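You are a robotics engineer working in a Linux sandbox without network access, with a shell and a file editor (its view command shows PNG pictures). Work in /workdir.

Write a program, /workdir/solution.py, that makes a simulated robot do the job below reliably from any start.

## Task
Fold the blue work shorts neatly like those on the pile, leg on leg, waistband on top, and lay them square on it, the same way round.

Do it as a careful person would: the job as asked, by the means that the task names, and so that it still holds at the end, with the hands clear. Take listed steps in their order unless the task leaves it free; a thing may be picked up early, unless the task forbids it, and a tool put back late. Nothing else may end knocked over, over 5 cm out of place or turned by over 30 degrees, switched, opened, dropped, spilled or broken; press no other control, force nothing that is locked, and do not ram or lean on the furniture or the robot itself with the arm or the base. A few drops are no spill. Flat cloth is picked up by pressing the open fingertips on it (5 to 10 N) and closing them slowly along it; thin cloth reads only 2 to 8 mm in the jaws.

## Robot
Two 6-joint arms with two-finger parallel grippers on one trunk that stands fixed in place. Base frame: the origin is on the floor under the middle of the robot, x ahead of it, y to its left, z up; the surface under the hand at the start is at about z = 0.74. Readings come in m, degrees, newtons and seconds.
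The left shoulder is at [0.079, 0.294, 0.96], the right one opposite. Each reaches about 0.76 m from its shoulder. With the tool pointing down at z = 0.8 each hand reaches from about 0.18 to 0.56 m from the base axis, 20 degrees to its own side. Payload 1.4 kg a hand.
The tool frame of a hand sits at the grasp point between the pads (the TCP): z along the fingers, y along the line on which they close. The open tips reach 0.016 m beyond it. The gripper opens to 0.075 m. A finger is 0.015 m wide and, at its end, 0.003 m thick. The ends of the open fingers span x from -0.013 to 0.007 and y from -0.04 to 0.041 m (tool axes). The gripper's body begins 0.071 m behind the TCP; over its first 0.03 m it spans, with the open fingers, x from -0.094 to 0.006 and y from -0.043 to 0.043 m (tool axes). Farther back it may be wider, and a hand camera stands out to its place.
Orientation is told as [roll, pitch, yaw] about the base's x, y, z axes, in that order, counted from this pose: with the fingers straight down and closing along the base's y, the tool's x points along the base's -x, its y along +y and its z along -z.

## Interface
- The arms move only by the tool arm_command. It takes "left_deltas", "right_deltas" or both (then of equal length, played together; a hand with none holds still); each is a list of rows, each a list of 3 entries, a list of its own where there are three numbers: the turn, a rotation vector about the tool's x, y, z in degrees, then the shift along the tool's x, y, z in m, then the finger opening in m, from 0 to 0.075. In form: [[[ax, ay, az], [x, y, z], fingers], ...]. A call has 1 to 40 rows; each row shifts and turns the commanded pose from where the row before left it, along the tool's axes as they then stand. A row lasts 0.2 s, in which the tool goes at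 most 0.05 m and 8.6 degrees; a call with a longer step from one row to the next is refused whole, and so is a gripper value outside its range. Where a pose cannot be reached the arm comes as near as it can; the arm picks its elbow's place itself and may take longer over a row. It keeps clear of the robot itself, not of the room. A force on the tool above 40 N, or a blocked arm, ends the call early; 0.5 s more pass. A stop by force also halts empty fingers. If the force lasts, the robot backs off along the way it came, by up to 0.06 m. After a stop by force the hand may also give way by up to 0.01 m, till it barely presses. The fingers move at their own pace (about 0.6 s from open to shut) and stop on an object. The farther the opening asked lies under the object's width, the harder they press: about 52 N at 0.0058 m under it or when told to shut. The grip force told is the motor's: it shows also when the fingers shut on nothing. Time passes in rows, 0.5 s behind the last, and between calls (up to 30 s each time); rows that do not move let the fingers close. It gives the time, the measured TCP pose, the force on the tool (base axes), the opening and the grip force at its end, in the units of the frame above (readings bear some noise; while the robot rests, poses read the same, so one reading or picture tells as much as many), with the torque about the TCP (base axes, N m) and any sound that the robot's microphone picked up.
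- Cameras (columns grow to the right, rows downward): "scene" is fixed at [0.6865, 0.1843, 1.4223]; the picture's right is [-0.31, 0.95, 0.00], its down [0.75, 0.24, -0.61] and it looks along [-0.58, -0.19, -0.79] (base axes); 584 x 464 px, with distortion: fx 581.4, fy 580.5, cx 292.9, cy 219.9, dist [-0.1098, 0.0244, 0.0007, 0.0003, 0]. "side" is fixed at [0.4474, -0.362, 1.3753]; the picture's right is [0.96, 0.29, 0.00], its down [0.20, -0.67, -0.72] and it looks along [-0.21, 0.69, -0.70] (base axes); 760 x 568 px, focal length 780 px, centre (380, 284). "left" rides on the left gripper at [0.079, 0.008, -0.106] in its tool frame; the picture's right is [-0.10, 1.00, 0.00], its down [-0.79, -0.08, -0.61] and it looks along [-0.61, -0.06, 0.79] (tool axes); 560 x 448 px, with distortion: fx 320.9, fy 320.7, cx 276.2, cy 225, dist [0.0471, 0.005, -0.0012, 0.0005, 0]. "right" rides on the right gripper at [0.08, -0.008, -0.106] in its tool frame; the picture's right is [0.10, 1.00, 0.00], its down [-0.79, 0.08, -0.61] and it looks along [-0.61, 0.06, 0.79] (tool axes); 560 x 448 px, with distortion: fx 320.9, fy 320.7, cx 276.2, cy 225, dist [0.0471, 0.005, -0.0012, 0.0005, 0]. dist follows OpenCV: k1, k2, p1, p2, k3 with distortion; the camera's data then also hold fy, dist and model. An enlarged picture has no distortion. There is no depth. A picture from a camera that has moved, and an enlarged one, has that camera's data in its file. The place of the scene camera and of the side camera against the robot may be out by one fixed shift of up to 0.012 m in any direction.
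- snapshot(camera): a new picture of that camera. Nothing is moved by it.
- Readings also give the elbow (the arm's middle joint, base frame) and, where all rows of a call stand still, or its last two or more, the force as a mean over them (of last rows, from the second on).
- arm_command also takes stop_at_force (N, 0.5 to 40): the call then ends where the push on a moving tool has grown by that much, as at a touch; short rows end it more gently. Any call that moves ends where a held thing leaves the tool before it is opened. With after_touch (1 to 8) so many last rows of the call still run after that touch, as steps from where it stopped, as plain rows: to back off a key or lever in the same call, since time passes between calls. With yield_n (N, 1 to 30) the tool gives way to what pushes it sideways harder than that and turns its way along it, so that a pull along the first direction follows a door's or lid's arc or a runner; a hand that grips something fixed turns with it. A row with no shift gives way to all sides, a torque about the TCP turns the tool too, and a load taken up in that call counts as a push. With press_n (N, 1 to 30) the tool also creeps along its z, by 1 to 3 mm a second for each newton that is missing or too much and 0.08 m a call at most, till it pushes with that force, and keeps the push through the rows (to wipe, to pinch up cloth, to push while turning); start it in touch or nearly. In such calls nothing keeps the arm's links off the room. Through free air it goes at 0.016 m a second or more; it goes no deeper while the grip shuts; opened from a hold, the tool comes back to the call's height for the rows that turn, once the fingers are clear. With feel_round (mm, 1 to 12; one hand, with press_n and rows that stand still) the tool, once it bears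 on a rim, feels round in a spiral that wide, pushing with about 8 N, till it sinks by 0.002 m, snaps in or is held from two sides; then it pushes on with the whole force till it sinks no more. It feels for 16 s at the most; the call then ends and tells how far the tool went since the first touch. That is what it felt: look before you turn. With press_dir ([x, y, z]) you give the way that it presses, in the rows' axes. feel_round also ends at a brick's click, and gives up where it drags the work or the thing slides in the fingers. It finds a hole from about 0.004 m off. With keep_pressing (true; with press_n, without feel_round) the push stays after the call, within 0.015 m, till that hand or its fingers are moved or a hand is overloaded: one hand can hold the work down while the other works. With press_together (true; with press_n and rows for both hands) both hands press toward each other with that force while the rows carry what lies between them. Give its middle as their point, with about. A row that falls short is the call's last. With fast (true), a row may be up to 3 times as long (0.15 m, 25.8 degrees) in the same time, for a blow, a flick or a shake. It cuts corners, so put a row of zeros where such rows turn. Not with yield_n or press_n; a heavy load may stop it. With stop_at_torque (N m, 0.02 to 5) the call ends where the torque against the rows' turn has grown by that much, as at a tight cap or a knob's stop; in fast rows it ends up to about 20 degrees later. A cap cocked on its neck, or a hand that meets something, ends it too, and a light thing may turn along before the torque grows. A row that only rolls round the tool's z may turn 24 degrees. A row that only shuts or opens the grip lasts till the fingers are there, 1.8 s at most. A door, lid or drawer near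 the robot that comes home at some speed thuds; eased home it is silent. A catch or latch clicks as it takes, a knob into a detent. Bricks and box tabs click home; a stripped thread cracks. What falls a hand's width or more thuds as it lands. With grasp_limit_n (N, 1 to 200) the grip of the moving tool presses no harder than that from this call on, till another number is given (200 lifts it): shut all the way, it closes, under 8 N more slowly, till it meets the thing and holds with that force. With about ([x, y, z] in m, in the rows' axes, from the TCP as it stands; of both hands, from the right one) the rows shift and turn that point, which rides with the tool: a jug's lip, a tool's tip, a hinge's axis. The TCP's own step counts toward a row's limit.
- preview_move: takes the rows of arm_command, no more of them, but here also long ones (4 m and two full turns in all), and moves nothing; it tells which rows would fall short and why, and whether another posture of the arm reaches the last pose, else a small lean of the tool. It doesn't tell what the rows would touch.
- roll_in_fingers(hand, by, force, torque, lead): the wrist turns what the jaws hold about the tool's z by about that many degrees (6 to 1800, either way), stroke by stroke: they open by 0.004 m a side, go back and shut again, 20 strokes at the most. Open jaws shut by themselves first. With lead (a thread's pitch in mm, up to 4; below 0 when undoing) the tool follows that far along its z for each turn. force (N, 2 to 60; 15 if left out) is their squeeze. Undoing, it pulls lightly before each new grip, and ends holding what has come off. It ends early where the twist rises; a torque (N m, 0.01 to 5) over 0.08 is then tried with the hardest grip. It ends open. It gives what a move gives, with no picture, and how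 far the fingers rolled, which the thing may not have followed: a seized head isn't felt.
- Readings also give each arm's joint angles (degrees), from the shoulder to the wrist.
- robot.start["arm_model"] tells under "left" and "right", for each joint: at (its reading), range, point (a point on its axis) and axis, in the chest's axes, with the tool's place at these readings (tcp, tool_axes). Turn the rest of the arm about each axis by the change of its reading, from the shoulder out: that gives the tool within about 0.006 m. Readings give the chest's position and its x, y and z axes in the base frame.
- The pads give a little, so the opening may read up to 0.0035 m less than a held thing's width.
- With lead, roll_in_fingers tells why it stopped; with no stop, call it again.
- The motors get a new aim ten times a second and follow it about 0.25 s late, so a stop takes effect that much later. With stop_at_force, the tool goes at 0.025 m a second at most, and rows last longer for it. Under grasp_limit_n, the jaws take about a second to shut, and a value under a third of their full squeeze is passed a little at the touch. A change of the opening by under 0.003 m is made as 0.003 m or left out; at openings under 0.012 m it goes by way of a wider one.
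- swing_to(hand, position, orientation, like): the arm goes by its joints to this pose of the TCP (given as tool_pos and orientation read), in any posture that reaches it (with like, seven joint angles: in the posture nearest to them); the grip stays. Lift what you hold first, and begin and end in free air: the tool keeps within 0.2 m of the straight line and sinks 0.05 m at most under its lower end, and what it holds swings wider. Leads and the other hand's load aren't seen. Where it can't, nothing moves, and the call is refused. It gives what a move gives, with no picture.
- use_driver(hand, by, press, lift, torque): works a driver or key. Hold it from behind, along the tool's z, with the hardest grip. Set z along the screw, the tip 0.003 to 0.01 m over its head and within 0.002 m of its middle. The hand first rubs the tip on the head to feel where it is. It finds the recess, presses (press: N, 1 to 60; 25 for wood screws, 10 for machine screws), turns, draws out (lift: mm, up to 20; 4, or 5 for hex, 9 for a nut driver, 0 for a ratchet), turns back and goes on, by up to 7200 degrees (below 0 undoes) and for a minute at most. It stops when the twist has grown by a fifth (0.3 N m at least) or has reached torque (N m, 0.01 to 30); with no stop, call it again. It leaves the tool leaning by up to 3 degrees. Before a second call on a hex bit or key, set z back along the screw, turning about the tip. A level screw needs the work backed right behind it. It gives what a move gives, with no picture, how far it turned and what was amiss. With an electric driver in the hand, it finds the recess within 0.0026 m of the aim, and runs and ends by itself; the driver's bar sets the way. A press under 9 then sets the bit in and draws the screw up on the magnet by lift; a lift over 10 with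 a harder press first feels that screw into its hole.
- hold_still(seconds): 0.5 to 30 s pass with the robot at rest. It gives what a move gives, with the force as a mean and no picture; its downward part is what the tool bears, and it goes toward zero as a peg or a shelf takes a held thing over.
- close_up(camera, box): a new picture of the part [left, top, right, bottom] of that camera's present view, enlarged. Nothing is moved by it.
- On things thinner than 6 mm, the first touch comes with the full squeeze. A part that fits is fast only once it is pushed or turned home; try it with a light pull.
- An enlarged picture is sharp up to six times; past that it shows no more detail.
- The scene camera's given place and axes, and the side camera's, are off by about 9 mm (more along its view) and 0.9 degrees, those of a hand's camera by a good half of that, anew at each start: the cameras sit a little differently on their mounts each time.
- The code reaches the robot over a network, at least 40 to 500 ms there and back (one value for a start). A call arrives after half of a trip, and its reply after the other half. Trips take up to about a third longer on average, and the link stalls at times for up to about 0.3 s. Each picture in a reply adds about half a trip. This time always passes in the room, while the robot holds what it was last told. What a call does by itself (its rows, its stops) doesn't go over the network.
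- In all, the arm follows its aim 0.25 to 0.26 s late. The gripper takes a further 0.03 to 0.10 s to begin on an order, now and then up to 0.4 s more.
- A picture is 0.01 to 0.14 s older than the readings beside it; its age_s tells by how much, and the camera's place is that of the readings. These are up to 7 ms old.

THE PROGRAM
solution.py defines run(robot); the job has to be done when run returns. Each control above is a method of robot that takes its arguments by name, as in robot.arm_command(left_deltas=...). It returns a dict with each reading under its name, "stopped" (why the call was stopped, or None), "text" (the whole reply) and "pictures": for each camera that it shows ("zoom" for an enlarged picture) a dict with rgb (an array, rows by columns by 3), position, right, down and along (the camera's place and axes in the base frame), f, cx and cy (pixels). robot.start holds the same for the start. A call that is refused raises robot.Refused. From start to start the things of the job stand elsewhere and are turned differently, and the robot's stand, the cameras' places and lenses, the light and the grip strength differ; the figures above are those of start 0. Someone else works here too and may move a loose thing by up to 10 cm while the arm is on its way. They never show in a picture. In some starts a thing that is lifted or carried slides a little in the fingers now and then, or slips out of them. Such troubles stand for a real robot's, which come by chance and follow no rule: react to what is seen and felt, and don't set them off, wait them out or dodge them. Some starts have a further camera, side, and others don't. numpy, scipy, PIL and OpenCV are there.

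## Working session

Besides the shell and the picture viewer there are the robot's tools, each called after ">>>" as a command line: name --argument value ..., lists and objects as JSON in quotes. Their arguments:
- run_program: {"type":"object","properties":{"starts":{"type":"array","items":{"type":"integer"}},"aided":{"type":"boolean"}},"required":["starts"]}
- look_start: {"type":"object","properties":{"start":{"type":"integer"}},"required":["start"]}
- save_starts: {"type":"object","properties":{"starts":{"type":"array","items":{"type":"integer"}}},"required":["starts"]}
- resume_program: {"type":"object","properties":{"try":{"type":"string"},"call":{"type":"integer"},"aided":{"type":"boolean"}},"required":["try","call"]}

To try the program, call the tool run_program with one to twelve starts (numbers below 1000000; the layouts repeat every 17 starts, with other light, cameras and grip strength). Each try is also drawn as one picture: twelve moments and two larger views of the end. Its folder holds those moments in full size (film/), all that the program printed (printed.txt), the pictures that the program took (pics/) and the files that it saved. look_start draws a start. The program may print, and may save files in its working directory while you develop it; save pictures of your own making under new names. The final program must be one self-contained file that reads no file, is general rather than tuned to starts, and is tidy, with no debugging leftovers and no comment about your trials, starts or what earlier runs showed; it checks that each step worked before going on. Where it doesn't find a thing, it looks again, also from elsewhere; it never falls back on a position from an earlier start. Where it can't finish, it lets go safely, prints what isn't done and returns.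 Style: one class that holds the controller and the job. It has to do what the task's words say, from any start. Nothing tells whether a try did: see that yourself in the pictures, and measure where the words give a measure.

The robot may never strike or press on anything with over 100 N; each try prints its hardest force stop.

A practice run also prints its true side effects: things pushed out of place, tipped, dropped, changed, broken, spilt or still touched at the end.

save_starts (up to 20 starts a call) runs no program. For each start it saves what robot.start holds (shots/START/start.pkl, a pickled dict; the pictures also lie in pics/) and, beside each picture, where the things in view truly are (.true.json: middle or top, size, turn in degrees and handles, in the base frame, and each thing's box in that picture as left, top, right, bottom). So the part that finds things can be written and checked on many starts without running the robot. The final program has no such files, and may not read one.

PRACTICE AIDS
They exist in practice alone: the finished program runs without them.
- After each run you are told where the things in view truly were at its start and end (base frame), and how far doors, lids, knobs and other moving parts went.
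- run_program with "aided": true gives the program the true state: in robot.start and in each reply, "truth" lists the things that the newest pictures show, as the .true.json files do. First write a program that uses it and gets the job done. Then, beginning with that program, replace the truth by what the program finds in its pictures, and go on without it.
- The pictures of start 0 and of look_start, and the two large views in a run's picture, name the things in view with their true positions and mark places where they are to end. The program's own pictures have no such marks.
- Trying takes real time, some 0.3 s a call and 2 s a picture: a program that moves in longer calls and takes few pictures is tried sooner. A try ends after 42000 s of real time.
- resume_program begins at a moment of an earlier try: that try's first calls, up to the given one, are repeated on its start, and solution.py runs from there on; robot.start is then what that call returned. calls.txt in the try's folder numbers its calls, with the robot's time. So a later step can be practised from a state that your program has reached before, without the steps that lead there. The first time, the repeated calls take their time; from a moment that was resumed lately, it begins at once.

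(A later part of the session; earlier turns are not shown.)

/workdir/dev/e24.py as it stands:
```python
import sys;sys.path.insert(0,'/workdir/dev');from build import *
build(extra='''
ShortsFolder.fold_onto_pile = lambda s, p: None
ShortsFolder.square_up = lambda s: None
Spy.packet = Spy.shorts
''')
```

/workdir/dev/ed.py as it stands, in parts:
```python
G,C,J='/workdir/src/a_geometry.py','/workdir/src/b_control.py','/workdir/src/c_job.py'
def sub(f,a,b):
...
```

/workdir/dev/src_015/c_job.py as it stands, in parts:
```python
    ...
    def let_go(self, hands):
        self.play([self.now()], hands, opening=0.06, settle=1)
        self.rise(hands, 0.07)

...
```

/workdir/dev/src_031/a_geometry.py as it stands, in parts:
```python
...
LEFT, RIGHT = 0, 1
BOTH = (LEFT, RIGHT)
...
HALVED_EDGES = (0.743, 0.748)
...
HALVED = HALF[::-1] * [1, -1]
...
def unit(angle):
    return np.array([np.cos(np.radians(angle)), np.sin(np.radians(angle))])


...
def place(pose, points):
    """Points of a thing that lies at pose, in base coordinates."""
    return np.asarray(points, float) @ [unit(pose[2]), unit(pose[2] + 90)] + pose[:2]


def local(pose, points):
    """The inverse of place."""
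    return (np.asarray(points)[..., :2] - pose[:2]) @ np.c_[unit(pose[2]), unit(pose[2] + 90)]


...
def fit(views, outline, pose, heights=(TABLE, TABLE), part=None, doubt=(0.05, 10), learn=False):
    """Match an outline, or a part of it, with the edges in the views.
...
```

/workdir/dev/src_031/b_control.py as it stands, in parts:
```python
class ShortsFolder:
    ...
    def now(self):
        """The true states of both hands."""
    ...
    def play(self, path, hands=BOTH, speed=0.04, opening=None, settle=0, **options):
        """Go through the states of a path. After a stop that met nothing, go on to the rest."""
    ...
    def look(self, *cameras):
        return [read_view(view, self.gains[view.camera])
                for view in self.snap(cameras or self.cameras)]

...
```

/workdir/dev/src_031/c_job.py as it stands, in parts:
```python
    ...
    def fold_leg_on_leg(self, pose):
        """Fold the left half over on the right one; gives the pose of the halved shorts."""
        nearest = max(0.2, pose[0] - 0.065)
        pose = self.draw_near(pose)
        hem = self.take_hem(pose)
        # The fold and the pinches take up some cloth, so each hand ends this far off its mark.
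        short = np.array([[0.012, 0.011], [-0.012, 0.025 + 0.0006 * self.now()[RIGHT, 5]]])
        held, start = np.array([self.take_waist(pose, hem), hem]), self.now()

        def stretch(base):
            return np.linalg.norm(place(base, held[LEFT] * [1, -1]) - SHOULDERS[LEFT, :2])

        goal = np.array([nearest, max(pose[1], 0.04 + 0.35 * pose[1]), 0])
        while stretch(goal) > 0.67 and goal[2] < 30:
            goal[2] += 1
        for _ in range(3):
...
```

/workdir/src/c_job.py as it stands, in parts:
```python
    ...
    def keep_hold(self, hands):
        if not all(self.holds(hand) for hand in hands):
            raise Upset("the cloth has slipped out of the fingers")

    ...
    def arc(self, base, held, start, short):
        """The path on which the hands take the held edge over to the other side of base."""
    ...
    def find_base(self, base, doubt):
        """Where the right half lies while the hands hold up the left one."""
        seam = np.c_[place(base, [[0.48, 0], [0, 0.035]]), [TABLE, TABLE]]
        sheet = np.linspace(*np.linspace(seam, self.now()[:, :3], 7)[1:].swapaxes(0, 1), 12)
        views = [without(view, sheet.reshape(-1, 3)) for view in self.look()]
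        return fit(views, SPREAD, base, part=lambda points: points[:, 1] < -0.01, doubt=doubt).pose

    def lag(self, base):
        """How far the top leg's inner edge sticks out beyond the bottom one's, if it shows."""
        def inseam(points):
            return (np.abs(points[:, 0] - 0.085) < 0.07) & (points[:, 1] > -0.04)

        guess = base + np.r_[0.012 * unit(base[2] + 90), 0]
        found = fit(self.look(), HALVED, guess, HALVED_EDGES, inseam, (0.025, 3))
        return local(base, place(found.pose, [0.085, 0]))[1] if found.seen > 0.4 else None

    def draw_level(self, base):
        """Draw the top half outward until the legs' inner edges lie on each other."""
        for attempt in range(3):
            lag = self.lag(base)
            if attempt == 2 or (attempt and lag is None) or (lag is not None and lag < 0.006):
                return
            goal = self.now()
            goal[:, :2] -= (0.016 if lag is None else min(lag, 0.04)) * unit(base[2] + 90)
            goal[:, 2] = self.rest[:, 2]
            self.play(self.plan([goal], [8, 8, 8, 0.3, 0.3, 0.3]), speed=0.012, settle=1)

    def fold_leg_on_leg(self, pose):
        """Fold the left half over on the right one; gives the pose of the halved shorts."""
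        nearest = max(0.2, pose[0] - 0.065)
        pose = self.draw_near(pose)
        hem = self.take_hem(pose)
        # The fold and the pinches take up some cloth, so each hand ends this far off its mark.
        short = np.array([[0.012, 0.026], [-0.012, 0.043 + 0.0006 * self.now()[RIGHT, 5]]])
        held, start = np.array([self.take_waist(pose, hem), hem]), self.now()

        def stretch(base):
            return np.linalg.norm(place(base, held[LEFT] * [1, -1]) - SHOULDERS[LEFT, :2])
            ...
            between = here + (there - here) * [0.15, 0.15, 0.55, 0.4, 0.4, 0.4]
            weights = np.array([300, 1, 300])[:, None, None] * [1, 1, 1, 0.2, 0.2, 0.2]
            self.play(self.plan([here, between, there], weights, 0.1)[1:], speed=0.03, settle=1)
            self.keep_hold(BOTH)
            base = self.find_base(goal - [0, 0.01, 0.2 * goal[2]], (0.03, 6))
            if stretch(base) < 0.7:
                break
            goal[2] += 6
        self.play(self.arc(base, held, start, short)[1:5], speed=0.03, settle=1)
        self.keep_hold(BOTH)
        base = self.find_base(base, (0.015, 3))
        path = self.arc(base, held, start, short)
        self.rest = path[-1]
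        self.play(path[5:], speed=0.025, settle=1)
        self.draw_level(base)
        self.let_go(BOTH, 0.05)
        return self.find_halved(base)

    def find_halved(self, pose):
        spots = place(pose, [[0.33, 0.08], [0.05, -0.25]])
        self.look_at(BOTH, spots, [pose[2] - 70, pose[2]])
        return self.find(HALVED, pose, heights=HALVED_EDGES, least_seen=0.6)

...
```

```bash
cd /workdir; cp dev/src_031/c_job.py src/c_job.py; python3 - <<'E'
p='src/c_job.py';s=open(p).read()
s=s.replace('''        short = np.array([[0.012, 0.011], [-0.012, 0.025 + 0.0006 * self.now()[RIGHT, 5]]])
''','''        short = np.array([[0.012, 0.011], [-0.012, 0.029 + 0.0006 * self.now()[RIGHT, 5]]])
''')
s=s.replace('''        self.play(self.arc(base, held, start, short)[1:5], speed=0.03, settle=1)
        self.keep_hold(BOTH)
        base = self.find_base(base, (0.015, 3))
        path = self.arc(base, held, start, short)
        self.rest = path[-1]
        self.play(path[5:], speed=0.025, settle=1)
        self.let_go(BOTH, 0.05)
        return self.find_halved(base)
''','''        base = self.lay_over(base, held, start, short)
        self.let_go(BOTH, 0.05)
        return self.find_halved(base)
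''')
s=s.replace('''    def fold_leg_on_leg(self, pose):
''','''    def lag(self, base):
        """The bottom half's pose, and how far the top leg's inner edge sticks out beyond it."""
        def inseam(points):
            return (np.abs(points[:, 0] - 0.085) < 0.07) & (points[:, 1] > -0.04)

        views = self.look()
        base = fit(views, HALVED, base, part=lambda p: p[:, 1] < -0.05, doubt=(0.015, 3)).pose
        guess = base + np.r_[0.015 * unit(base[2] + 90), 0]
        top = fit(views, HALVED, guess, HALVED_EDGES, inseam, (0.025, 3))
        return base, local(base, place(top.pose, [0.085, 0]))[1] if top.seen > 0.4 else 0.01

    def lay_over(self, base, held, start, short):
        """Lay the held half over a little short, see by how much, and lay it again to match."""
        reach, way = held - [0, 0.008], [1, 2, 3, 4]
        for attempt in range(3):
            self.play(self.arc(base, reach, start, short)[way], speed=0.03, settle=1)
            self.keep_hold(BOTH)
            base = self.find_base(base, (0.015, 3))
            path = self.arc(base, reach, start, short)
            self.rest = path[-1]
            self.play(path[5:], speed=0.025, settle=1)
            base, lag = self.lag(base)
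            if lag < (0.003, 0.008, 1)[attempt]:
                return base
            reach[RIGHT, 1] += min(lag + 0.005, 0.05) / 1.8
            reach[LEFT, 1] = held[LEFT, 1] + 0.5 * (reach - held)[RIGHT, 1]
            way = [5, 4, 3, 2, 3, 4]

    def fold_leg_on_leg(self, pose):
''')
open(p,'w').write(s)
E
python3 dev/e24.py; (OMP_NUM_THREADS=1 python3 dev/fake3.py 2 | cut -c1-200); grep -n "lag\|lay_over\|Trace\|Error" tmp/f2/log.txt | cut -c1-160
```

```text
{} t=101 
2 cpu 11 tip err [2.307 2.306 1.886 0.816 0.232 0.082] pile err [ 0.004 -0.002  0.311]
variant {}
#1 survey<run t=5 w=0 | l [0.31 0.28 0.93] [ 34. -27. -15.] F[-0. -0. -0.] w0.0750 | r [ 0.34 -0.27  1.04] [100. -28.   5.] F[-1.  0. -0.] w0.0750
#6 survey<run t=8 w=1 | l [0.28 0.02 0.96] [ 45. -19.   6.] F[-0. -0. -0.] w0.0750 | r [ 0.37 -0.44  0.93] [49. 14. 34.] F[-1.  0. -0.] w0.0750
#11 survey<run t=14 w=2 | l [0.3  0.02 0.92] [-94.  19.  -0.] F[-0. -0. -0.] w0.0750 | r [ 0.3  -0.42  1.  ] [-60.   0.  12.] F[-1.  0. -0.] w0.0750
#16 survey<run t=18 w=2 | l [0.32 0.45 0.95] [-32. -12.  20.] F[-0. -0. -0.] w0.0750 | r [0.32 0.   0.93] [-48.  15.  10.] F[-1.  0. -0.] w0.0750
#21 survey<run t=22 w=3 | l [0.43 0.37 1.  ] [-78.   8.  24.] F[-0. -0. -0.] w0.0750 | r [ 0.37 -0.38  0.98] [49. 10. 30.] F[-1.  0. -0.] w0.0750
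    fit@25 survey<run [ 0.197 -0.012  0.367] from [ 0.208 -0.015  0.   ] seen 1.00 bare 0.00 |
    fit@25 find_pile<survey [ 0.238 -0.344 -2.549] from [ 0.232 -0.343  0.   ] seen 0.96 bare 0.00 | None
    joints [[0.1, -0.1, -0.1, 3.6, 3.2, -1.1], [-0.1, 0.1, 0.0, 1.5, -1.7, -0.1]] mount [[0.0, 0.0, 0.0], [0.0, 0.0, 0.0]]
#26 take<take_hem t=27 w=4 | r [0.242 0.289 0.792] [79.  0. 30.] F[-1.  0. -0.] w0.0600
    fit@30 take<take_hem [ 0.197 -0.012  0.364] from [ 0.197 -0.012  0.367] seen 1.00 bare 0.00 |
#31 touch<take t=28 w=5 | r [0.241 0.289 0.75 ] [80.  0. 30.] F[-1.  0. -0.] w0.0600
#32 touch<take t=29 w=5 | r [0.241 0.289 0.744] [80.  0. 30.] F[-1.  0. -0.] w0.0600
#33 touch<take t=30 w=5 | r [0.241 0.289 0.744] [80.  0. 30.] F[-1.  0. -0.] w0.0600
#34 gather<take t=33 w=5 | r [0.268 0.285 0.744] [80.  0. 30.] F[-1.  0. -0.] w0.0040
     take [0.076 0.296]
#35 rise<take_waist t=34 w=5 | r [0.267 0.282 0.764] [80. -0. 31.] F[-1.  0. -0.] w0.0040
#36 take_waist<fold_leg_on_leg t=35 w=5 | r [0.276 0.196 0.792] [81.  0. 35.] F[-1.  0. -0.] w0.0040
#37 take<take_waist t=38 w=6 | l [0.633 0.184 0.792] [-20.  -0.  28.] F[-0. -0. -0.] w0.0450
    fit@41 take<take_waist [ 0.196 -0.013  0.556] from [ 0.197 -0.012  0.367] seen 0.58 bare 0.00 |
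#42 touch<take t=40 w=6 | l [0.632 0.185 0.75 ] [-20.  -0.  28.] F[-0. -0. -0.] w0.0450
#43 touch<take t=41 w=6 | l [0.632 0.185 0.744] [-20.  -0.  28.] F[-0. -0. -0.] w0.0450
#44 touch<take t=42 w=6 | l [0.632 0.185 0.744] [-20.  -0.  28.] F[-0. -0. -0.] w0.0450
#45 gather<take t=44 w=6 | l [0.625 0.166 0.744] [-20.  -0.  28.] F[-0. -0. -0.] w0.0040
     take [0.43  0.172]
#46 fold_leg_on_leg<run t=46 w=6 | l [0.571 0.278 0.849] [-21.  -3.  39.] F[-0. -0. -0.] w0.0040 | r [0.212 0.229 0.922] [84. -2. 46.] F[-1.  0. -0.] w0.0040
    fit@50 find_base<fold_leg_on_leg [ 0.207  0.016 14.521] from [ 0.2    0.026 15.2  ] seen 0.82 bare 0.00 |
#51 lay_over<fold_leg_on_leg t=49 w=7 | l [0.648 0.062 0.845] [-7. 10. 42.] F[-0. -0. -0.] w0.0040 | r [ 0.297 -0.06   0.91 ] [43. 17. 17.] F[-1.  0. -0.] w0.0040
    fit@55 find_base<lay_over [ 0.208  0.016 14.682] from [ 0.207  0.016 14.521] seen 0.29 bare 0.00 |
#56 lay_over<fold_leg_on_leg t=52 w=8 | l [ 0.672 -0.017  0.755] [-10.   8.  48.] F[-0. -0. -0.] w0.0040 | r [ 0.33  -0.198  0.759] [15. 30.  1.] F[-1.  0. -0.] w0.0040
    fit@60 lag<lay_over [ 0.207  0.016 14.469] from [ 0.208  0.016 14.682] seen 1.00 bare 0.00 |
    fit@60 lag<lay_over [ 0.21   0.014 15.046] from [ 0.203  0.031 14.469] seen 1.00 bare 0.00 |
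#61 let_go<fold_leg_on_leg t=53 w=8 | l [ 0.672 -0.017  0.755] [-10.   8.  48.] F[-0. -0. -0.] w0.0500 | r [ 0.33  -0.198  0.759] [15. 30.  1.] F[-1.  0. -0.] w0.0500
#62 rise<let_go t=54 w=8 | l [ 0.67  -0.016  0.825] [-10.   8.  49.] F[-0. -0. -0.] w0.0500 | r [ 0.33  -0.198  0.829] [15. 30.  1.] F[-1.  0. -0.] w0.0500
#63 find_halved<fold_leg_on_leg t=58 w=9 | l [0.49  0.185 0.996] [-65.  11.   1.] F[-0. -0. -0.] w0.0750 | r [ 0.314 -0.214  0.996] [14.  1. -1.] F[-1.  0. -0.] w0.0750
    fit@67 find<find_halved [ 0.208  0.015 14.661] from [ 0.207  0.016 14.469] seen 1.00 bare 0.00 |
#68 smooth_edge<run t=62 w=9 | l [0.43  0.037 0.772] [-65.   0.  30.] F[-0. -0. -0.] w0.0750 | r [ 0.558 -0.026  0.772] [-86.   0. -18.] F[-1.  0. -0.] w0.0750
#69 touch<smooth_edge t=63 w=9 | l [0.43  0.037 0.75 ] [-65.   0.  30.] F[-0. -0. -0.] w0.0750
#70 touch<smooth_edge t=64 w=9 | l [0.43  0.037 0.745] [-65.   0.  30.] F[-0. -0. -0.] w0.0750
#71 touch<smooth_edge t=66 w=9 | l [0.43  0.037 0.746] [-65.   0.  30.] F[-0. -0. -0.] w0.0750
#72 touch<smooth_edge t=66 w=9 | r [ 0.558 -0.026  0.75 ] [-86.   0. -18.] F[-1.  0. -0.] w0.0750
#73 touch<smooth_edge t=68 w=9 | r [ 0.558 -0.026  0.744] [-86.   0. -18.] F[-1.  0. -0.] w0.0750
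#74 touch<smooth_edge t=69 w=9 | r [ 0.558 -0.026  0.744] [-86.   0. -18.] F[-1.  0. -0.] w0.0750
#75 smooth_edge<run t=72 w=9 | r [ 0.603 -0.191  0.75 ] [-95.   0. -22.] F[-1.  0. -0.] w0.0750
#76 rise<smooth_edge t=73 w=10 | r [ 0.6   -0.191  0.81 ] [-96.   1. -22.] F[-1.  0. -0.] w0.0750
#77 smooth_edge<run t=75 w=10 | r [ 0.441 -0.086  0.772] [-76.  -0. -18.] F[-1.  0. -0.] w0.0750
#78 touch<smooth_edge t=76 w=10 | r [ 0.441 -0.086  0.75 ] [-76.  -0. -18.] F[-1.  0. -0.] w0.0750
#79 touch<smooth_edge t=77 w=10 | r [ 0.441 -0.086  0.743] [-76.  -0. -18.] F[-1.  0. -0.] w0.0750
#80 touch<smooth_edge t=78 w=10 | r [ 0.441 -0.086  0.743] [-76.  -0. -18.] F[-1.  0. -0.] w0.0750
#81 smooth_edge<run t=81 w=10 | r [ 0.485 -0.254  0.749] [-76.  -0. -17.] F[-1.  0. -0.] w0.0750
#82 rise<smooth_edge t=82 w=10 | r [ 0.485 -0.254  0.809] [-76.  -0. -17.] F[-1.  0. -0.] w0.0750
#83 rise<smooth_edge t=83 w=10 | l [0.43  0.037 0.786] [-65.   0.  30.] F[-0. -0. -0.] w0.0750
#84 smooth_edge<run t=85 w=10 | l [ 0.337 -0.045  0.772] [-66.   0.  32.] F[-0. -0. -0.] w0.0450 | r [ 0.338 -0.185  0.772] [-76.  -0. -14.] F[-1.  0. -0.] w0.0450
#85 touch<smooth_edge t=86 w=10 | l [ 0.337 -0.045  0.75 ] [-66.   0.  32.] F[-0. -0. -0.] w0.0450
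#86 touch<smooth_edge t=87 w=10 | l [ 0.337 -0.045  0.746] [-66.   0.  32.] F[-0. -0. -0.] w0.0450
#87 touch<smooth_edge t=88 w=10 | l [ 0.337 -0.045  0.746] [-66.   0.  32.] F[-0. -0. -0.] w0.0450
#88 touch<smooth_edge t=89 w=10 | r [ 0.338 -0.185  0.75 ] [-76.  -0. -14.] F[-1.  0. -0.] w0.0450
#89 touch<smooth_edge t=90 w=10 | r [ 0.338 -0.185  0.743] [-76.  -0. -14.] F[-1.  0. -0.] w0.0450
#90 touch<smooth_edge t=91 w=10 | r [ 0.338 -0.185  0.743] [-76.  -0. -14.] F[-1.  0. -0.] w0.0450
#91 smooth_edge<run t=94 w=10 | r [ 0.318 -0.307  0.749] [-76.  -0. -14.] F[-1.  0. -0.] w0.0450
#92 rise<smooth_edge t=95 w=11 | r [ 0.318 -0.307  0.809] [-76.  -0. -14.] F[-1.  0. -0.] w0.0450
#93 rise<smooth_edge t=96 w=11 | l [ 0.337 -0.045  0.806] [-66.   0.  32.] F[-0. -0. -0.] w0.0450
#94 find_halved<smooth_edge t=101 w=11 | l [0.49  0.184 0.996] [-65.  11.   1.] F[-0. -0. -0.] w0.0750 | r [ 0.316 -0.215  0.996] [14.  1. -1.] F[-1.  0. -0.] w0.0750
    fit@98 find<find_halved [ 0.208  0.015 14.646] from [ 0.208  0.015 14.661] seen 1.00 bare 0.01 |
END
28:#51 lay_over<fold_leg_on_leg t=49 w=7 | l [0.648 0.062 0.845] [-7. 10. 42.] F[-0. -0. -0.] w0.0040 | r [ 0.297 -0.06   0.91 ] [43. 17. 17.] F[-1.  0. -0.] w0
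29:    fit@55 find_base<lay_over [ 0.208  0.016 14.682] from [ 0.207  0.016 14.521] seen 0.29 bare 0.00 | 
30:#56 lay_over<fold_leg_on_leg t=52 w=8 | l [ 0.672 -0.017  0.755] [-10.   8.  48.] F[-0. -0. -0.] w0.0040 | r [ 0.33  -0.198  0.759] [15. 30.  1.] F[-1.  0. -
31:    fit@60 lag<lay_over [ 0.207  0.016 14.469] from [ 0.208  0.016 14.682] seen 1.00 bare 0.00 | 
32:    fit@60 lag<lay_over [ 0.21   0.014 15.046] from [ 0.203  0.031 14.469] seen 1.00 bare 0.00 | 
```

```bash
cd /workdir; sed -i 's/if top.seen > 0.4 else 0.01$/if top.seen > 0.4 else 0.007/' src/c_job.py; grep -n "top.seen" src/c_job.py; python3 dev/e24.py
```

```text
172:        return base, local(base, place(top.pose, [0.085, 0]))[1] if top.seen > 0.4 else 0.007
```

>>> run_program --starts '[253,244,203,222,234,249,221,240,247,250,252,241]' --aided true

```text
start 253: the program ran to its end; ended at 147 s after 106 calls; force stops 0; side effects: none; picture: runs/034_start253/film.png
truly, at the start (base frame, m): blue work shorts middle [0.433, -0.01, 0.743], its own corners (two of the hem, then the upper outer ends) [[0.195, 0.307, 0.746], [0.195, -0.327, 0.746], [0.675, -0.208, 0.747], [0.674, 0.185, 0.751]], the middle of its top edge [0.675, -0.01, 0.742], 100% lying open; folded blue shorts middle [0.33, -0.514, 0.764], turned -93.0 degrees; folded blue shorts middle [0.336, -0.509, 0.748], turned -96.0 degrees; yellow duster middle [0.342, 0.458, 0.756], its own corners [[0.371, 0.43, 0.743], [0.343, 0.324, 0.741], [0.268, 0.476, 0.766], [0.403, 0.557, 0.741]], 28% lying open
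truly, at the end (base frame, m): blue work shorts middle [0.467, -0.059, 0.745], its own corners (two of the hem, then the upper outer ends) [[0.285, -0.28, 0.757], [0.279, -0.292, 0.742], [0.714, -0.058, 0.744], [0.702, -0.047, 0.766]], the middle of its top edge [0.664, 0.132, 0.75], 51% lying open; folded blue shorts middle [0.33, -0.514, 0.764], turned -93.0 degrees; folded blue shorts middle [0.336, -0.509, 0.748], turned -96.0 degrees; yellow duster middle [0.342, 0.458, 0.756], its own corners [[0.371, 0.43, 0.743], [0.343, 0.324, 0.741], [0.268, 0.476, 0.766], [0.403, 0.557, 0.741]], 28% lying open
{} t=146 true base [ 0.2    0.015 14.466] corners [ 0.009 -0.307] [ 0.471 -0.185] neck [ 0.479 -0.003] top 0.768

start 244: the program ran to its end; ended at 173 s after 115 calls; force stops 0; side effects: none; picture: runs/034_start244/film.png
truly, at the start (base frame, m): blue work shorts middle [0.533, 0.09, 0.743], its own corners (two of the hem, then the upper outer ends) [[0.295, 0.407, 0.746], [0.295, -0.227, 0.746], [0.775, -0.108, 0.747], [0.774, 0.285, 0.751]], the middle of its top edge [0.775, 0.09, 0.742], 100% lying open; yellow duster middle [0.442, 0.558, 0.756], its own corners [[0.471, 0.53, 0.743], [0.443, 0.424, 0.741], [0.368, 0.576, 0.766], [0.503, 0.657, 0.741]], 28% lying open; folded blue shorts middle [0.426, -0.422, 0.764], turned -90.0 degrees; folded blue shorts middle [0.431, -0.416, 0.748], turned -93.0 degrees
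truly, at the end (base frame, m): blue work shorts middle [0.504, 0.006, 0.746], its own corners (two of the hem, then the upper outer ends) [[0.342, -0.228, 0.751], [0.333, -0.237, 0.743], [0.743, 0.037, 0.743], [0.736, 0.034, 0.772]], the middle of its top edge [0.678, 0.213, 0.756], 51% lying open; folded blue shorts middle [0.426, -0.422, 0.764], turned -90.0 degrees; folded blue shorts middle [0.431, -0.416, 0.748], turned -93.0 degrees; yellow duster middle [0.442, 0.558, 0.756], its own corners [[0.471, 0.53, 0.743], [0.443, 0.424, 0.741], [0.368, 0.576, 0.766], [0.503, 0.657, 0.741]], 28% lying open
{} t=171 true base [ 0.225  0.061 19.943] corners [ 0.012 -0.312] [ 0.471 -0.2  ] neck [ 0.478 -0.012] top 0.772

start 203: the program ran to its end; ended at 127 s after 95 calls; force stops 0; side effects: none; picture: runs/034_start203/film.png
truly, at the start (base frame, m): blue work shorts middle [0.433, -0.01, 0.743], its own corners (two of the hem, then the upper outer ends) [[0.195, 0.307, 0.746], [0.195, -0.327, 0.746], [0.675, -0.208, 0.747], [0.674, 0.185, 0.751]], the middle of its top edge [0.675, -0.01, 0.742], 100% lying open; yellow duster middle [0.342, 0.458, 0.756], its own corners [[0.371, 0.43, 0.743], [0.343, 0.324, 0.741], [0.268, 0.476, 0.766], [0.403, 0.557, 0.741]], 28% lying open; folded blue shorts middle [0.345, -0.505, 0.764], turned -88.0 degrees; folded blue shorts middle [0.35, -0.498, 0.748], turned -91.0 degrees
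truly, at the end (base frame, m): blue work shorts middle [0.466, -0.058, 0.745], its own corners (two of the hem, then the upper outer ends) [[0.282, -0.277, 0.76], [0.276, -0.288, 0.743], [0.713, -0.059, 0.745], [0.697, -0.047, 0.77]], the middle of its top edge [0.665, 0.131, 0.75], 51% lying open; folded blue shorts middle [0.345, -0.505, 0.764], turned -88.0 degrees; folded blue shorts middle [0.35, -0.498, 0.748], turned -91.0 degrees; yellow duster middle [0.342, 0.458, 0.756], its own corners [[0.371, 0.43, 0.743], [0.343, 0.324, 0.741], [0.268, 0.476, 0.766], [0.403, 0.557, 0.741]], 28% lying open
{} t=127 true base [ 0.2    0.02  13.844] corners [ 0.008 -0.308] [ 0.466 -0.184] neck [ 0.478 -0.003] top 0.773

start 222: the program ran to its end; ended at 161 s after 104 calls; force stops 0; side effects: none; picture: runs/034_start222/film.png
truly, at the start (base frame, m): blue work shorts middle [0.433, -0.11, 0.743], its own corners (two of the hem, then the upper outer ends) [[0.195, 0.207, 0.746], [0.195, -0.427, 0.746], [0.675, -0.308, 0.747], [0.674, 0.085, 0.751]], the middle of its top edge [0.675, -0.11, 0.742], 100% lying open; yellow duster middle [0.342, 0.358, 0.756], its own corners [[0.371, 0.33, 0.743], [0.343, 0.224, 0.741], [0.268, 0.376, 0.766], [0.403, 0.457, 0.741]], 28% lying open; folded blue shorts middle [0.328, -0.615, 0.764], turned -89.0 degrees; folded blue shorts middle [0.333, -0.609, 0.748], turned -91.0 degrees
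truly, at the end (base frame, m): blue work shorts middle [0.486, -0.057, 0.746], its own corners (two of the hem, then the upper outer ends) [[0.347, -0.293, 0.765], [0.328, -0.317, 0.744], [0.729, -0.029, 0.745], [0.716, -0.01, 0.768]], the middle of its top edge [0.655, 0.154, 0.745], 52% lying open; yellow duster middle [0.342, 0.358, 0.756], its own corners [[0.371, 0.33, 0.743], [0.343, 0.224, 0.741], [0.268, 0.376, 0.766], [0.403, 0.457, 0.741]], 28% lying open; folded blue shorts middle [0.328, -0.615, 0.764], turned -89.0 degrees; folded blue shorts middle [0.333, -0.609, 0.748], turned -91.0 degrees
{} t=158 true base [ 0.21  -0.023 21.875] corners [ 0.027 -0.302] [ 0.474 -0.177] neck [ 0.479 -0.002] top 0.769

start 234: the program ran to its end; ended at 141 s after 103 calls; force stops 0; side effects: none; picture: runs/034_start234/film.png
truly, at the start (base frame, m): blue work shorts middle [0.483, -0.11, 0.743], its own corners (two of the hem, then the upper outer ends) [[0.245, 0.207, 0.746], [0.245, -0.427, 0.746], [0.725, -0.308, 0.747], [0.724, 0.085, 0.751]], the middle of its top edge [0.725, -0.11, 0.742], 100% lying open; yellow duster middle [0.392, 0.358, 0.756], its own corners [[0.421, 0.33, 0.743], [0.393, 0.224, 0.741], [0.318, 0.376, 0.766], [0.453, 0.457, 0.741]], 28% lying open; folded blue shorts middle [0.425, -0.615, 0.764], turned -86.0 degrees; folded blue shorts middle [0.43, -0.609, 0.748], turned -89.0 degrees
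truly, at the end (base frame, m): blue work shorts middle [0.492, -0.067, 0.745], its own corners (two of the hem, then the upper outer ends) [[0.357, -0.316, 0.756], [0.34, -0.328, 0.743], [0.733, -0.032, 0.745], [0.722, -0.012, 0.768]], the middle of its top edge [0.656, 0.151, 0.745], 52% lying open; yellow duster middle [0.392, 0.358, 0.756], its own corners [[0.421, 0.33, 0.743], [0.393, 0.224, 0.741], [0.318, 0.376, 0.766], [0.453, 0.457, 0.741]], 28% lying open; folded blue shorts middle [0.425, -0.615, 0.764], turned -86.0 degrees; folded blue shorts middle [0.43, -0.609, 0.748], turned -89.0 degrees
{} t=140 true base [ 0.215 -0.037 23.175] corners [ 0.02  -0.313] [ 0.476 -0.177] neck [ 0.479 -0.001] top 0.770

start 249: the program ran to its end; ended at 120 s after 103 calls; force stops 0; side effects: none; picture: runs/034_start249/film.png
truly, at the start (base frame, m): blue work shorts middle [0.433, -0.01, 0.743], its own corners (two of the hem, then the upper outer ends) [[0.195, 0.307, 0.746], [0.195, -0.327, 0.746], [0.675, -0.208, 0.747], [0.674, 0.185, 0.751]], the middle of its top edge [0.675, -0.01, 0.742], 100% lying open; yellow duster middle [0.342, 0.458, 0.756], its own corners [[0.371, 0.43, 0.743], [0.343, 0.324, 0.741], [0.268, 0.476, 0.766], [0.403, 0.557, 0.741]], 28% lying open; folded blue shorts middle [0.394, -0.508, 0.764], turned -94.0 degrees; folded blue shorts middle [0.4, -0.502, 0.748], turned -97.0 degrees
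truly, at the end (base frame, m): blue work shorts middle [0.469, -0.051, 0.746], its own corners (two of the hem, then the upper outer ends) [[0.296, -0.273, 0.75], [0.28, -0.285, 0.743], [0.714, -0.05, 0.744], [0.702, -0.04, 0.771]], the middle of its top edge [0.664, 0.139, 0.749], 51% lying open; folded blue shorts middle [0.394, -0.508, 0.764], turned -94.0 degrees; yellow duster middle [0.342, 0.458, 0.756], its own corners [[0.371, 0.43, 0.743], [0.343, 0.324, 0.741], [0.268, 0.476, 0.766], [0.403, 0.557, 0.741]], 28% lying open; folded blue shorts middle [0.4, -0.502, 0.748], turned -97.0 degrees
{} t=120 true base [ 0.2    0.022 14.623] corners [ 0.019 -0.309] [ 0.47  -0.186] neck [ 0.479 -0.004] top 0.773

start 221: the program ran to its end; ended at 150 s after 126 calls; force stops 0; side effects: none; picture: runs/034_start221/film.png
truly, at the start (base frame, m): blue work shorts middle [0.433, 0.09, 0.743], its own corners (two of the hem, then the upper outer ends) [[0.195, 0.407, 0.746], [0.195, -0.227, 0.746], [0.675, -0.108, 0.747], [0.674, 0.285, 0.751]], the middle of its top edge [0.675, 0.09, 0.742], 100% lying open; yellow duster middle [0.342, 0.558, 0.756], its own corners [[0.371, 0.53, 0.743], [0.343, 0.424, 0.741], [0.268, 0.576, 0.766], [0.403, 0.657, 0.741]], 28% lying open; folded blue shorts middle [0.419, -0.413, 0.764], turned -84.0 degrees; folded blue shorts middle [0.424, -0.407, 0.748], turned -87.0 degrees
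truly, at the end (base frame, m): blue work shorts middle [0.439, -0.042, 0.745], its own corners (two of the hem, then the upper outer ends) [[0.221, -0.23, 0.751], [0.208, -0.23, 0.742], [0.68, -0.087, 0.744], [0.669, -0.077, 0.77]], the middle of its top edge [0.668, 0.106, 0.754], 51% lying open; folded blue shorts middle [0.419, -0.413, 0.764], turned -84.0 degrees; folded blue shorts middle [0.424, -0.407, 0.748], turned -87.0 degrees
{} t=149 true base [0.191 0.087 3.044] corners [ 0.013 -0.318] [ 0.468 -0.189] neck [ 0.477 -0.006] top 0.773

start 240: the program ran to its end; ended at 135 s after 94 calls; force stops 0; side effects: none; picture: runs/034_start240/film.png
truly, at the start (base frame, m): blue work shorts middle [0.433, -0.01, 0.743], its own corners (two of the hem, then the upper outer ends) [[0.195, 0.307, 0.746], [0.195, -0.327, 0.746], [0.675, -0.208, 0.747], [0.674, 0.185, 0.751]], the middle of its top edge [0.675, -0.01, 0.742], 100% lying open; yellow duster middle [0.342, 0.458, 0.756], its own corners [[0.371, 0.43, 0.743], [0.343, 0.324, 0.741], [0.268, 0.476, 0.766], [0.403, 0.557, 0.741]], 28% lying open; folded blue shorts middle [0.365, -0.507, 0.764], turned -89.0 degrees; folded blue shorts middle [0.37, -0.5, 0.748], turned -92.0 degrees
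truly, at the end (base frame, m): blue work shorts middle [0.466, -0.051, 0.745], its own corners (two of the hem, then the upper outer ends) [[0.285, -0.272, 0.758], [0.28, -0.285, 0.743], [0.713, -0.048, 0.744], [0.695, -0.043, 0.772]], the middle of its top edge [0.662, 0.139, 0.752], 51% lying open; folded blue shorts middle [0.365, -0.507, 0.764], turned -89.0 degrees; folded blue shorts middle [0.37, -0.5, 0.748], turned -92.0 degrees; yellow duster middle [0.342, 0.458, 0.756], its own corners [[0.371, 0.43, 0.743], [0.343, 0.324, 0.741], [0.268, 0.476, 0.766], [0.403, 0.557, 0.741]], 28% lying open
{} t=134 true base [ 0.199  0.021 14.882] corners [ 0.008 -0.306] [ 0.463 -0.19 ] neck [ 0.478 -0.005] top 0.773

start 247: the program ran to its end; ended at 165 s after 104 calls; force stops 0; side effects: none; picture: runs/034_start247/film.png
truly, at the start (base frame, m): blue work shorts middle [0.483, 0.09, 0.743], its own corners (two of the hem, then the upper outer ends) [[0.245, 0.407, 0.746], [0.245, -0.227, 0.746], [0.725, -0.108, 0.747], [0.724, 0.285, 0.751]], the middle of its top edge [0.725, 0.09, 0.742], 100% lying open; yellow duster middle [0.392, 0.558, 0.756], its own corners [[0.421, 0.53, 0.743], [0.393, 0.424, 0.741], [0.318, 0.576, 0.766], [0.453, 0.657, 0.741]], 28% lying open; folded blue shorts middle [0.404, -0.414, 0.764], turned -85.0 degrees; folded blue shorts middle [0.409, -0.408, 0.748], turned -88.0 degrees
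truly, at the end (base frame, m): blue work shorts middle [0.473, -0.035, 0.745], its own corners (two of the hem, then the upper outer ends) [[0.263, -0.226, 0.756], [0.257, -0.235, 0.742], [0.72, -0.065, 0.744], [0.7, -0.062, 0.77]], the middle of its top edge [0.694, 0.125, 0.754], 51% lying open; folded blue shorts middle [0.404, -0.414, 0.764], turned -85.0 degrees; folded blue shorts middle [0.409, -0.408, 0.748], turned -88.0 degrees
{} t=162 true base [0.222 0.08  6.35 ] corners [ 0.007 -0.309] [ 0.459 -0.194] neck [ 0.474 -0.008] top 0.774

start 250: the program ran to its end; ended at 147 s after 106 calls; force stops 0; side effects: none; picture: runs/034_start250/film.png
truly, at the start (base frame, m): blue work shorts middle [0.433, -0.06, 0.743], its own corners (two of the hem, then the upper outer ends) [[0.195, 0.257, 0.746], [0.195, -0.377, 0.746], [0.675, -0.258, 0.747], [0.674, 0.135, 0.751]], the middle of its top edge [0.675, -0.06, 0.742], 100% lying open; yellow duster middle [0.342, 0.408, 0.756], its own corners [[0.371, 0.38, 0.743], [0.343, 0.274, 0.741], [0.268, 0.426, 0.766], [0.403, 0.507, 0.741]], 28% lying open
truly, at the end (base frame, m): blue work shorts middle [0.477, -0.053, 0.745], its own corners (two of the hem, then the upper outer ends) [[0.325, -0.288, 0.759], [0.304, -0.3, 0.744], [0.722, -0.038, 0.745], [0.708, -0.021, 0.767]], the middle of its top edge [0.66, 0.15, 0.746], 52% lying open; yellow duster middle [0.342, 0.408, 0.756], its own corners [[0.371, 0.38, 0.743], [0.343, 0.274, 0.741], [0.268, 0.426, 0.766], [0.403, 0.507, 0.741]], 28% lying open; folded blue shorts middle [0.331, -0.569, 0.764], turned -86.0 degrees; folded blue shorts middle [0.336, -0.563, 0.748], turned -89.0 degrees
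{} t=146 true base [ 0.205  0.001 18.268] corners [ 0.024 -0.312] [ 0.471 -0.179] neck [ 0.479 -0.001] top 0.770

start 252: the program ran to its end; ended at 132 s after 94 calls; force stops 0; side effects: none; picture: runs/034_start252/film.png
truly, at the start (base frame, m): blue work shorts middle [0.433, -0.06, 0.743], its own corners (two of the hem, then the upper outer ends) [[0.195, 0.257, 0.746], [0.195, -0.377, 0.746], [0.675, -0.258, 0.747], [0.674, 0.135, 0.751]], the middle of its top edge [0.675, -0.06, 0.742], 100% lying open; yellow duster middle [0.342, 0.408, 0.756], its own corners [[0.371, 0.38, 0.743], [0.343, 0.274, 0.741], [0.268, 0.426, 0.766], [0.403, 0.507, 0.741]], 28% lying open
truly, at the end (base frame, m): blue work shorts middle [0.471, -0.059, 0.745], its own corners (two of the hem, then the upper outer ends) [[0.311, -0.271, 0.781], [0.292, -0.304, 0.743], [0.717, -0.051, 0.745], [0.704, -0.029, 0.766]], the middle of its top edge [0.659, 0.139, 0.744], 52% lying open; yellow duster middle [0.342, 0.408, 0.756], its own corners [[0.371, 0.38, 0.743], [0.343, 0.274, 0.741], [0.268, 0.426, 0.766], [0.403, 0.507, 0.741]], 28% lying open; folded blue shorts middle [0.382, -0.551, 0.764], turned -85.0 degrees; folded blue shorts middle [0.387, -0.545, 0.748], turned -87.0 degrees
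{} t=130 true base [ 0.2   -0.001 16.954] corners [ 0.028 -0.291] [ 0.474 -0.174] neck [ 0.48 -0.  ] top 0.781

start 241: the program ran to its end; ended at 149 s after 94 calls; force stops 0; side effects: none; picture: runs/034_start241/film.png
truly, at the start (base frame, m): blue work shorts middle [0.433, -0.01, 0.743], its own corners (two of the hem, then the upper outer ends) [[0.195, 0.307, 0.746], [0.195, -0.327, 0.746], [0.675, -0.208, 0.747], [0.674, 0.185, 0.751]], the middle of its top edge [0.675, -0.01, 0.742], 100% lying open; folded blue shorts middle [0.329, -0.509, 0.764], turned -86.0 degrees; folded blue shorts middle [0.334, -0.503, 0.748], turned -89.0 degrees; yellow duster middle [0.342, 0.458, 0.756], its own corners [[0.371, 0.43, 0.743], [0.343, 0.324, 0.741], [0.268, 0.476, 0.766], [0.403, 0.557, 0.741]], 28% lying open
truly, at the end (base frame, m): blue work shorts middle [0.463, -0.057, 0.745], its own corners (two of the hem, then the upper outer ends) [[0.281, -0.28, 0.758], [0.274, -0.289, 0.743], [0.71, -0.058, 0.745], [0.695, -0.047, 0.77]], the middle of its top edge [0.661, 0.132, 0.75], 51% lying open; folded blue shorts middle [0.329, -0.509, 0.764], turned -86.0 degrees; folded blue shorts middle [0.334, -0.503, 0.748], turned -89.0 degrees; yellow duster middle [0.342, 0.458, 0.756], its own corners [[0.371, 0.43, 0.743], [0.343, 0.324, 0.741], [0.268, 0.476, 0.766], [0.403, 0.557, 0.741]], 28% lying open
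{} t=147 true base [ 0.197  0.018 14.104] corners [ 0.009 -0.31 ] [ 0.467 -0.185] neck [ 0.478 -0.003] top 0.773
```

```bash
cd /workdir; ls; ls src dev | head -150; wc -l src/*; ls runs | tail -30
```

```text
dev
pics
runs
shots
solution.py
src
start0
tmp
tools_mont.py
dev:
build.py
bump.py
calib_an.py
cam.py
col.py
col2.py
core.py
crop.py
ctl.py
ctl2.py
dry.sh
e1.py
e2.py
e20.py
e21.py
e22.py
e23.py
e24.py
e3.py
e4.py
e5.py
e6.py
e7.py
e8.py
ed.py
endpic.py
f1an.py
fake.py
fake2.py
fake3.py
fin.py
fitc.py
fitc2.py
fitc3.py
halfpic.py
hem.py
hem2.py
judge.py
kin.py
kin2.py
laydat.py
layend.py
lib0.py
lib1.py
lp.py
masks.py
mk.py
mont.py
obl.py
oh.py
orth.py
pinch.py
plans.py
plans2.py
resurvey.py
solution_027.py
solution_029.py
solution_031.py
spy.py
src_015
src_016
src_017
src_019
src_023
src_024
src_025
src_026
src_027
src_029
src_031
stage.py
starts.py
top.py
towdat.py
truths.py
v1.py
v2.py
v3.py
v4.py
v5.py
v6.py
v7.py
v8.py
vis1.py
vis2.py
waist.py

src:
a_geometry.py
b_control.py
c_job.py
  392 src/a_geometry.py
  304 src/b_control.py
  419 src/c_job.py
 1115 total
032_start1042
032_start1043
032_start1044
032_start1045
032_start1046
032_start1047
033_start203
033_start221
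033_start222
033_start234
033_start240
033_start241
033_start244
033_start247
033_start249
033_start250
033_start252
033_start253
034_start203
034_start221
034_start222
034_start234
034_start240
034_start241
034_start244
034_start247
034_start249
034_start250
034_start252
034_start253
```

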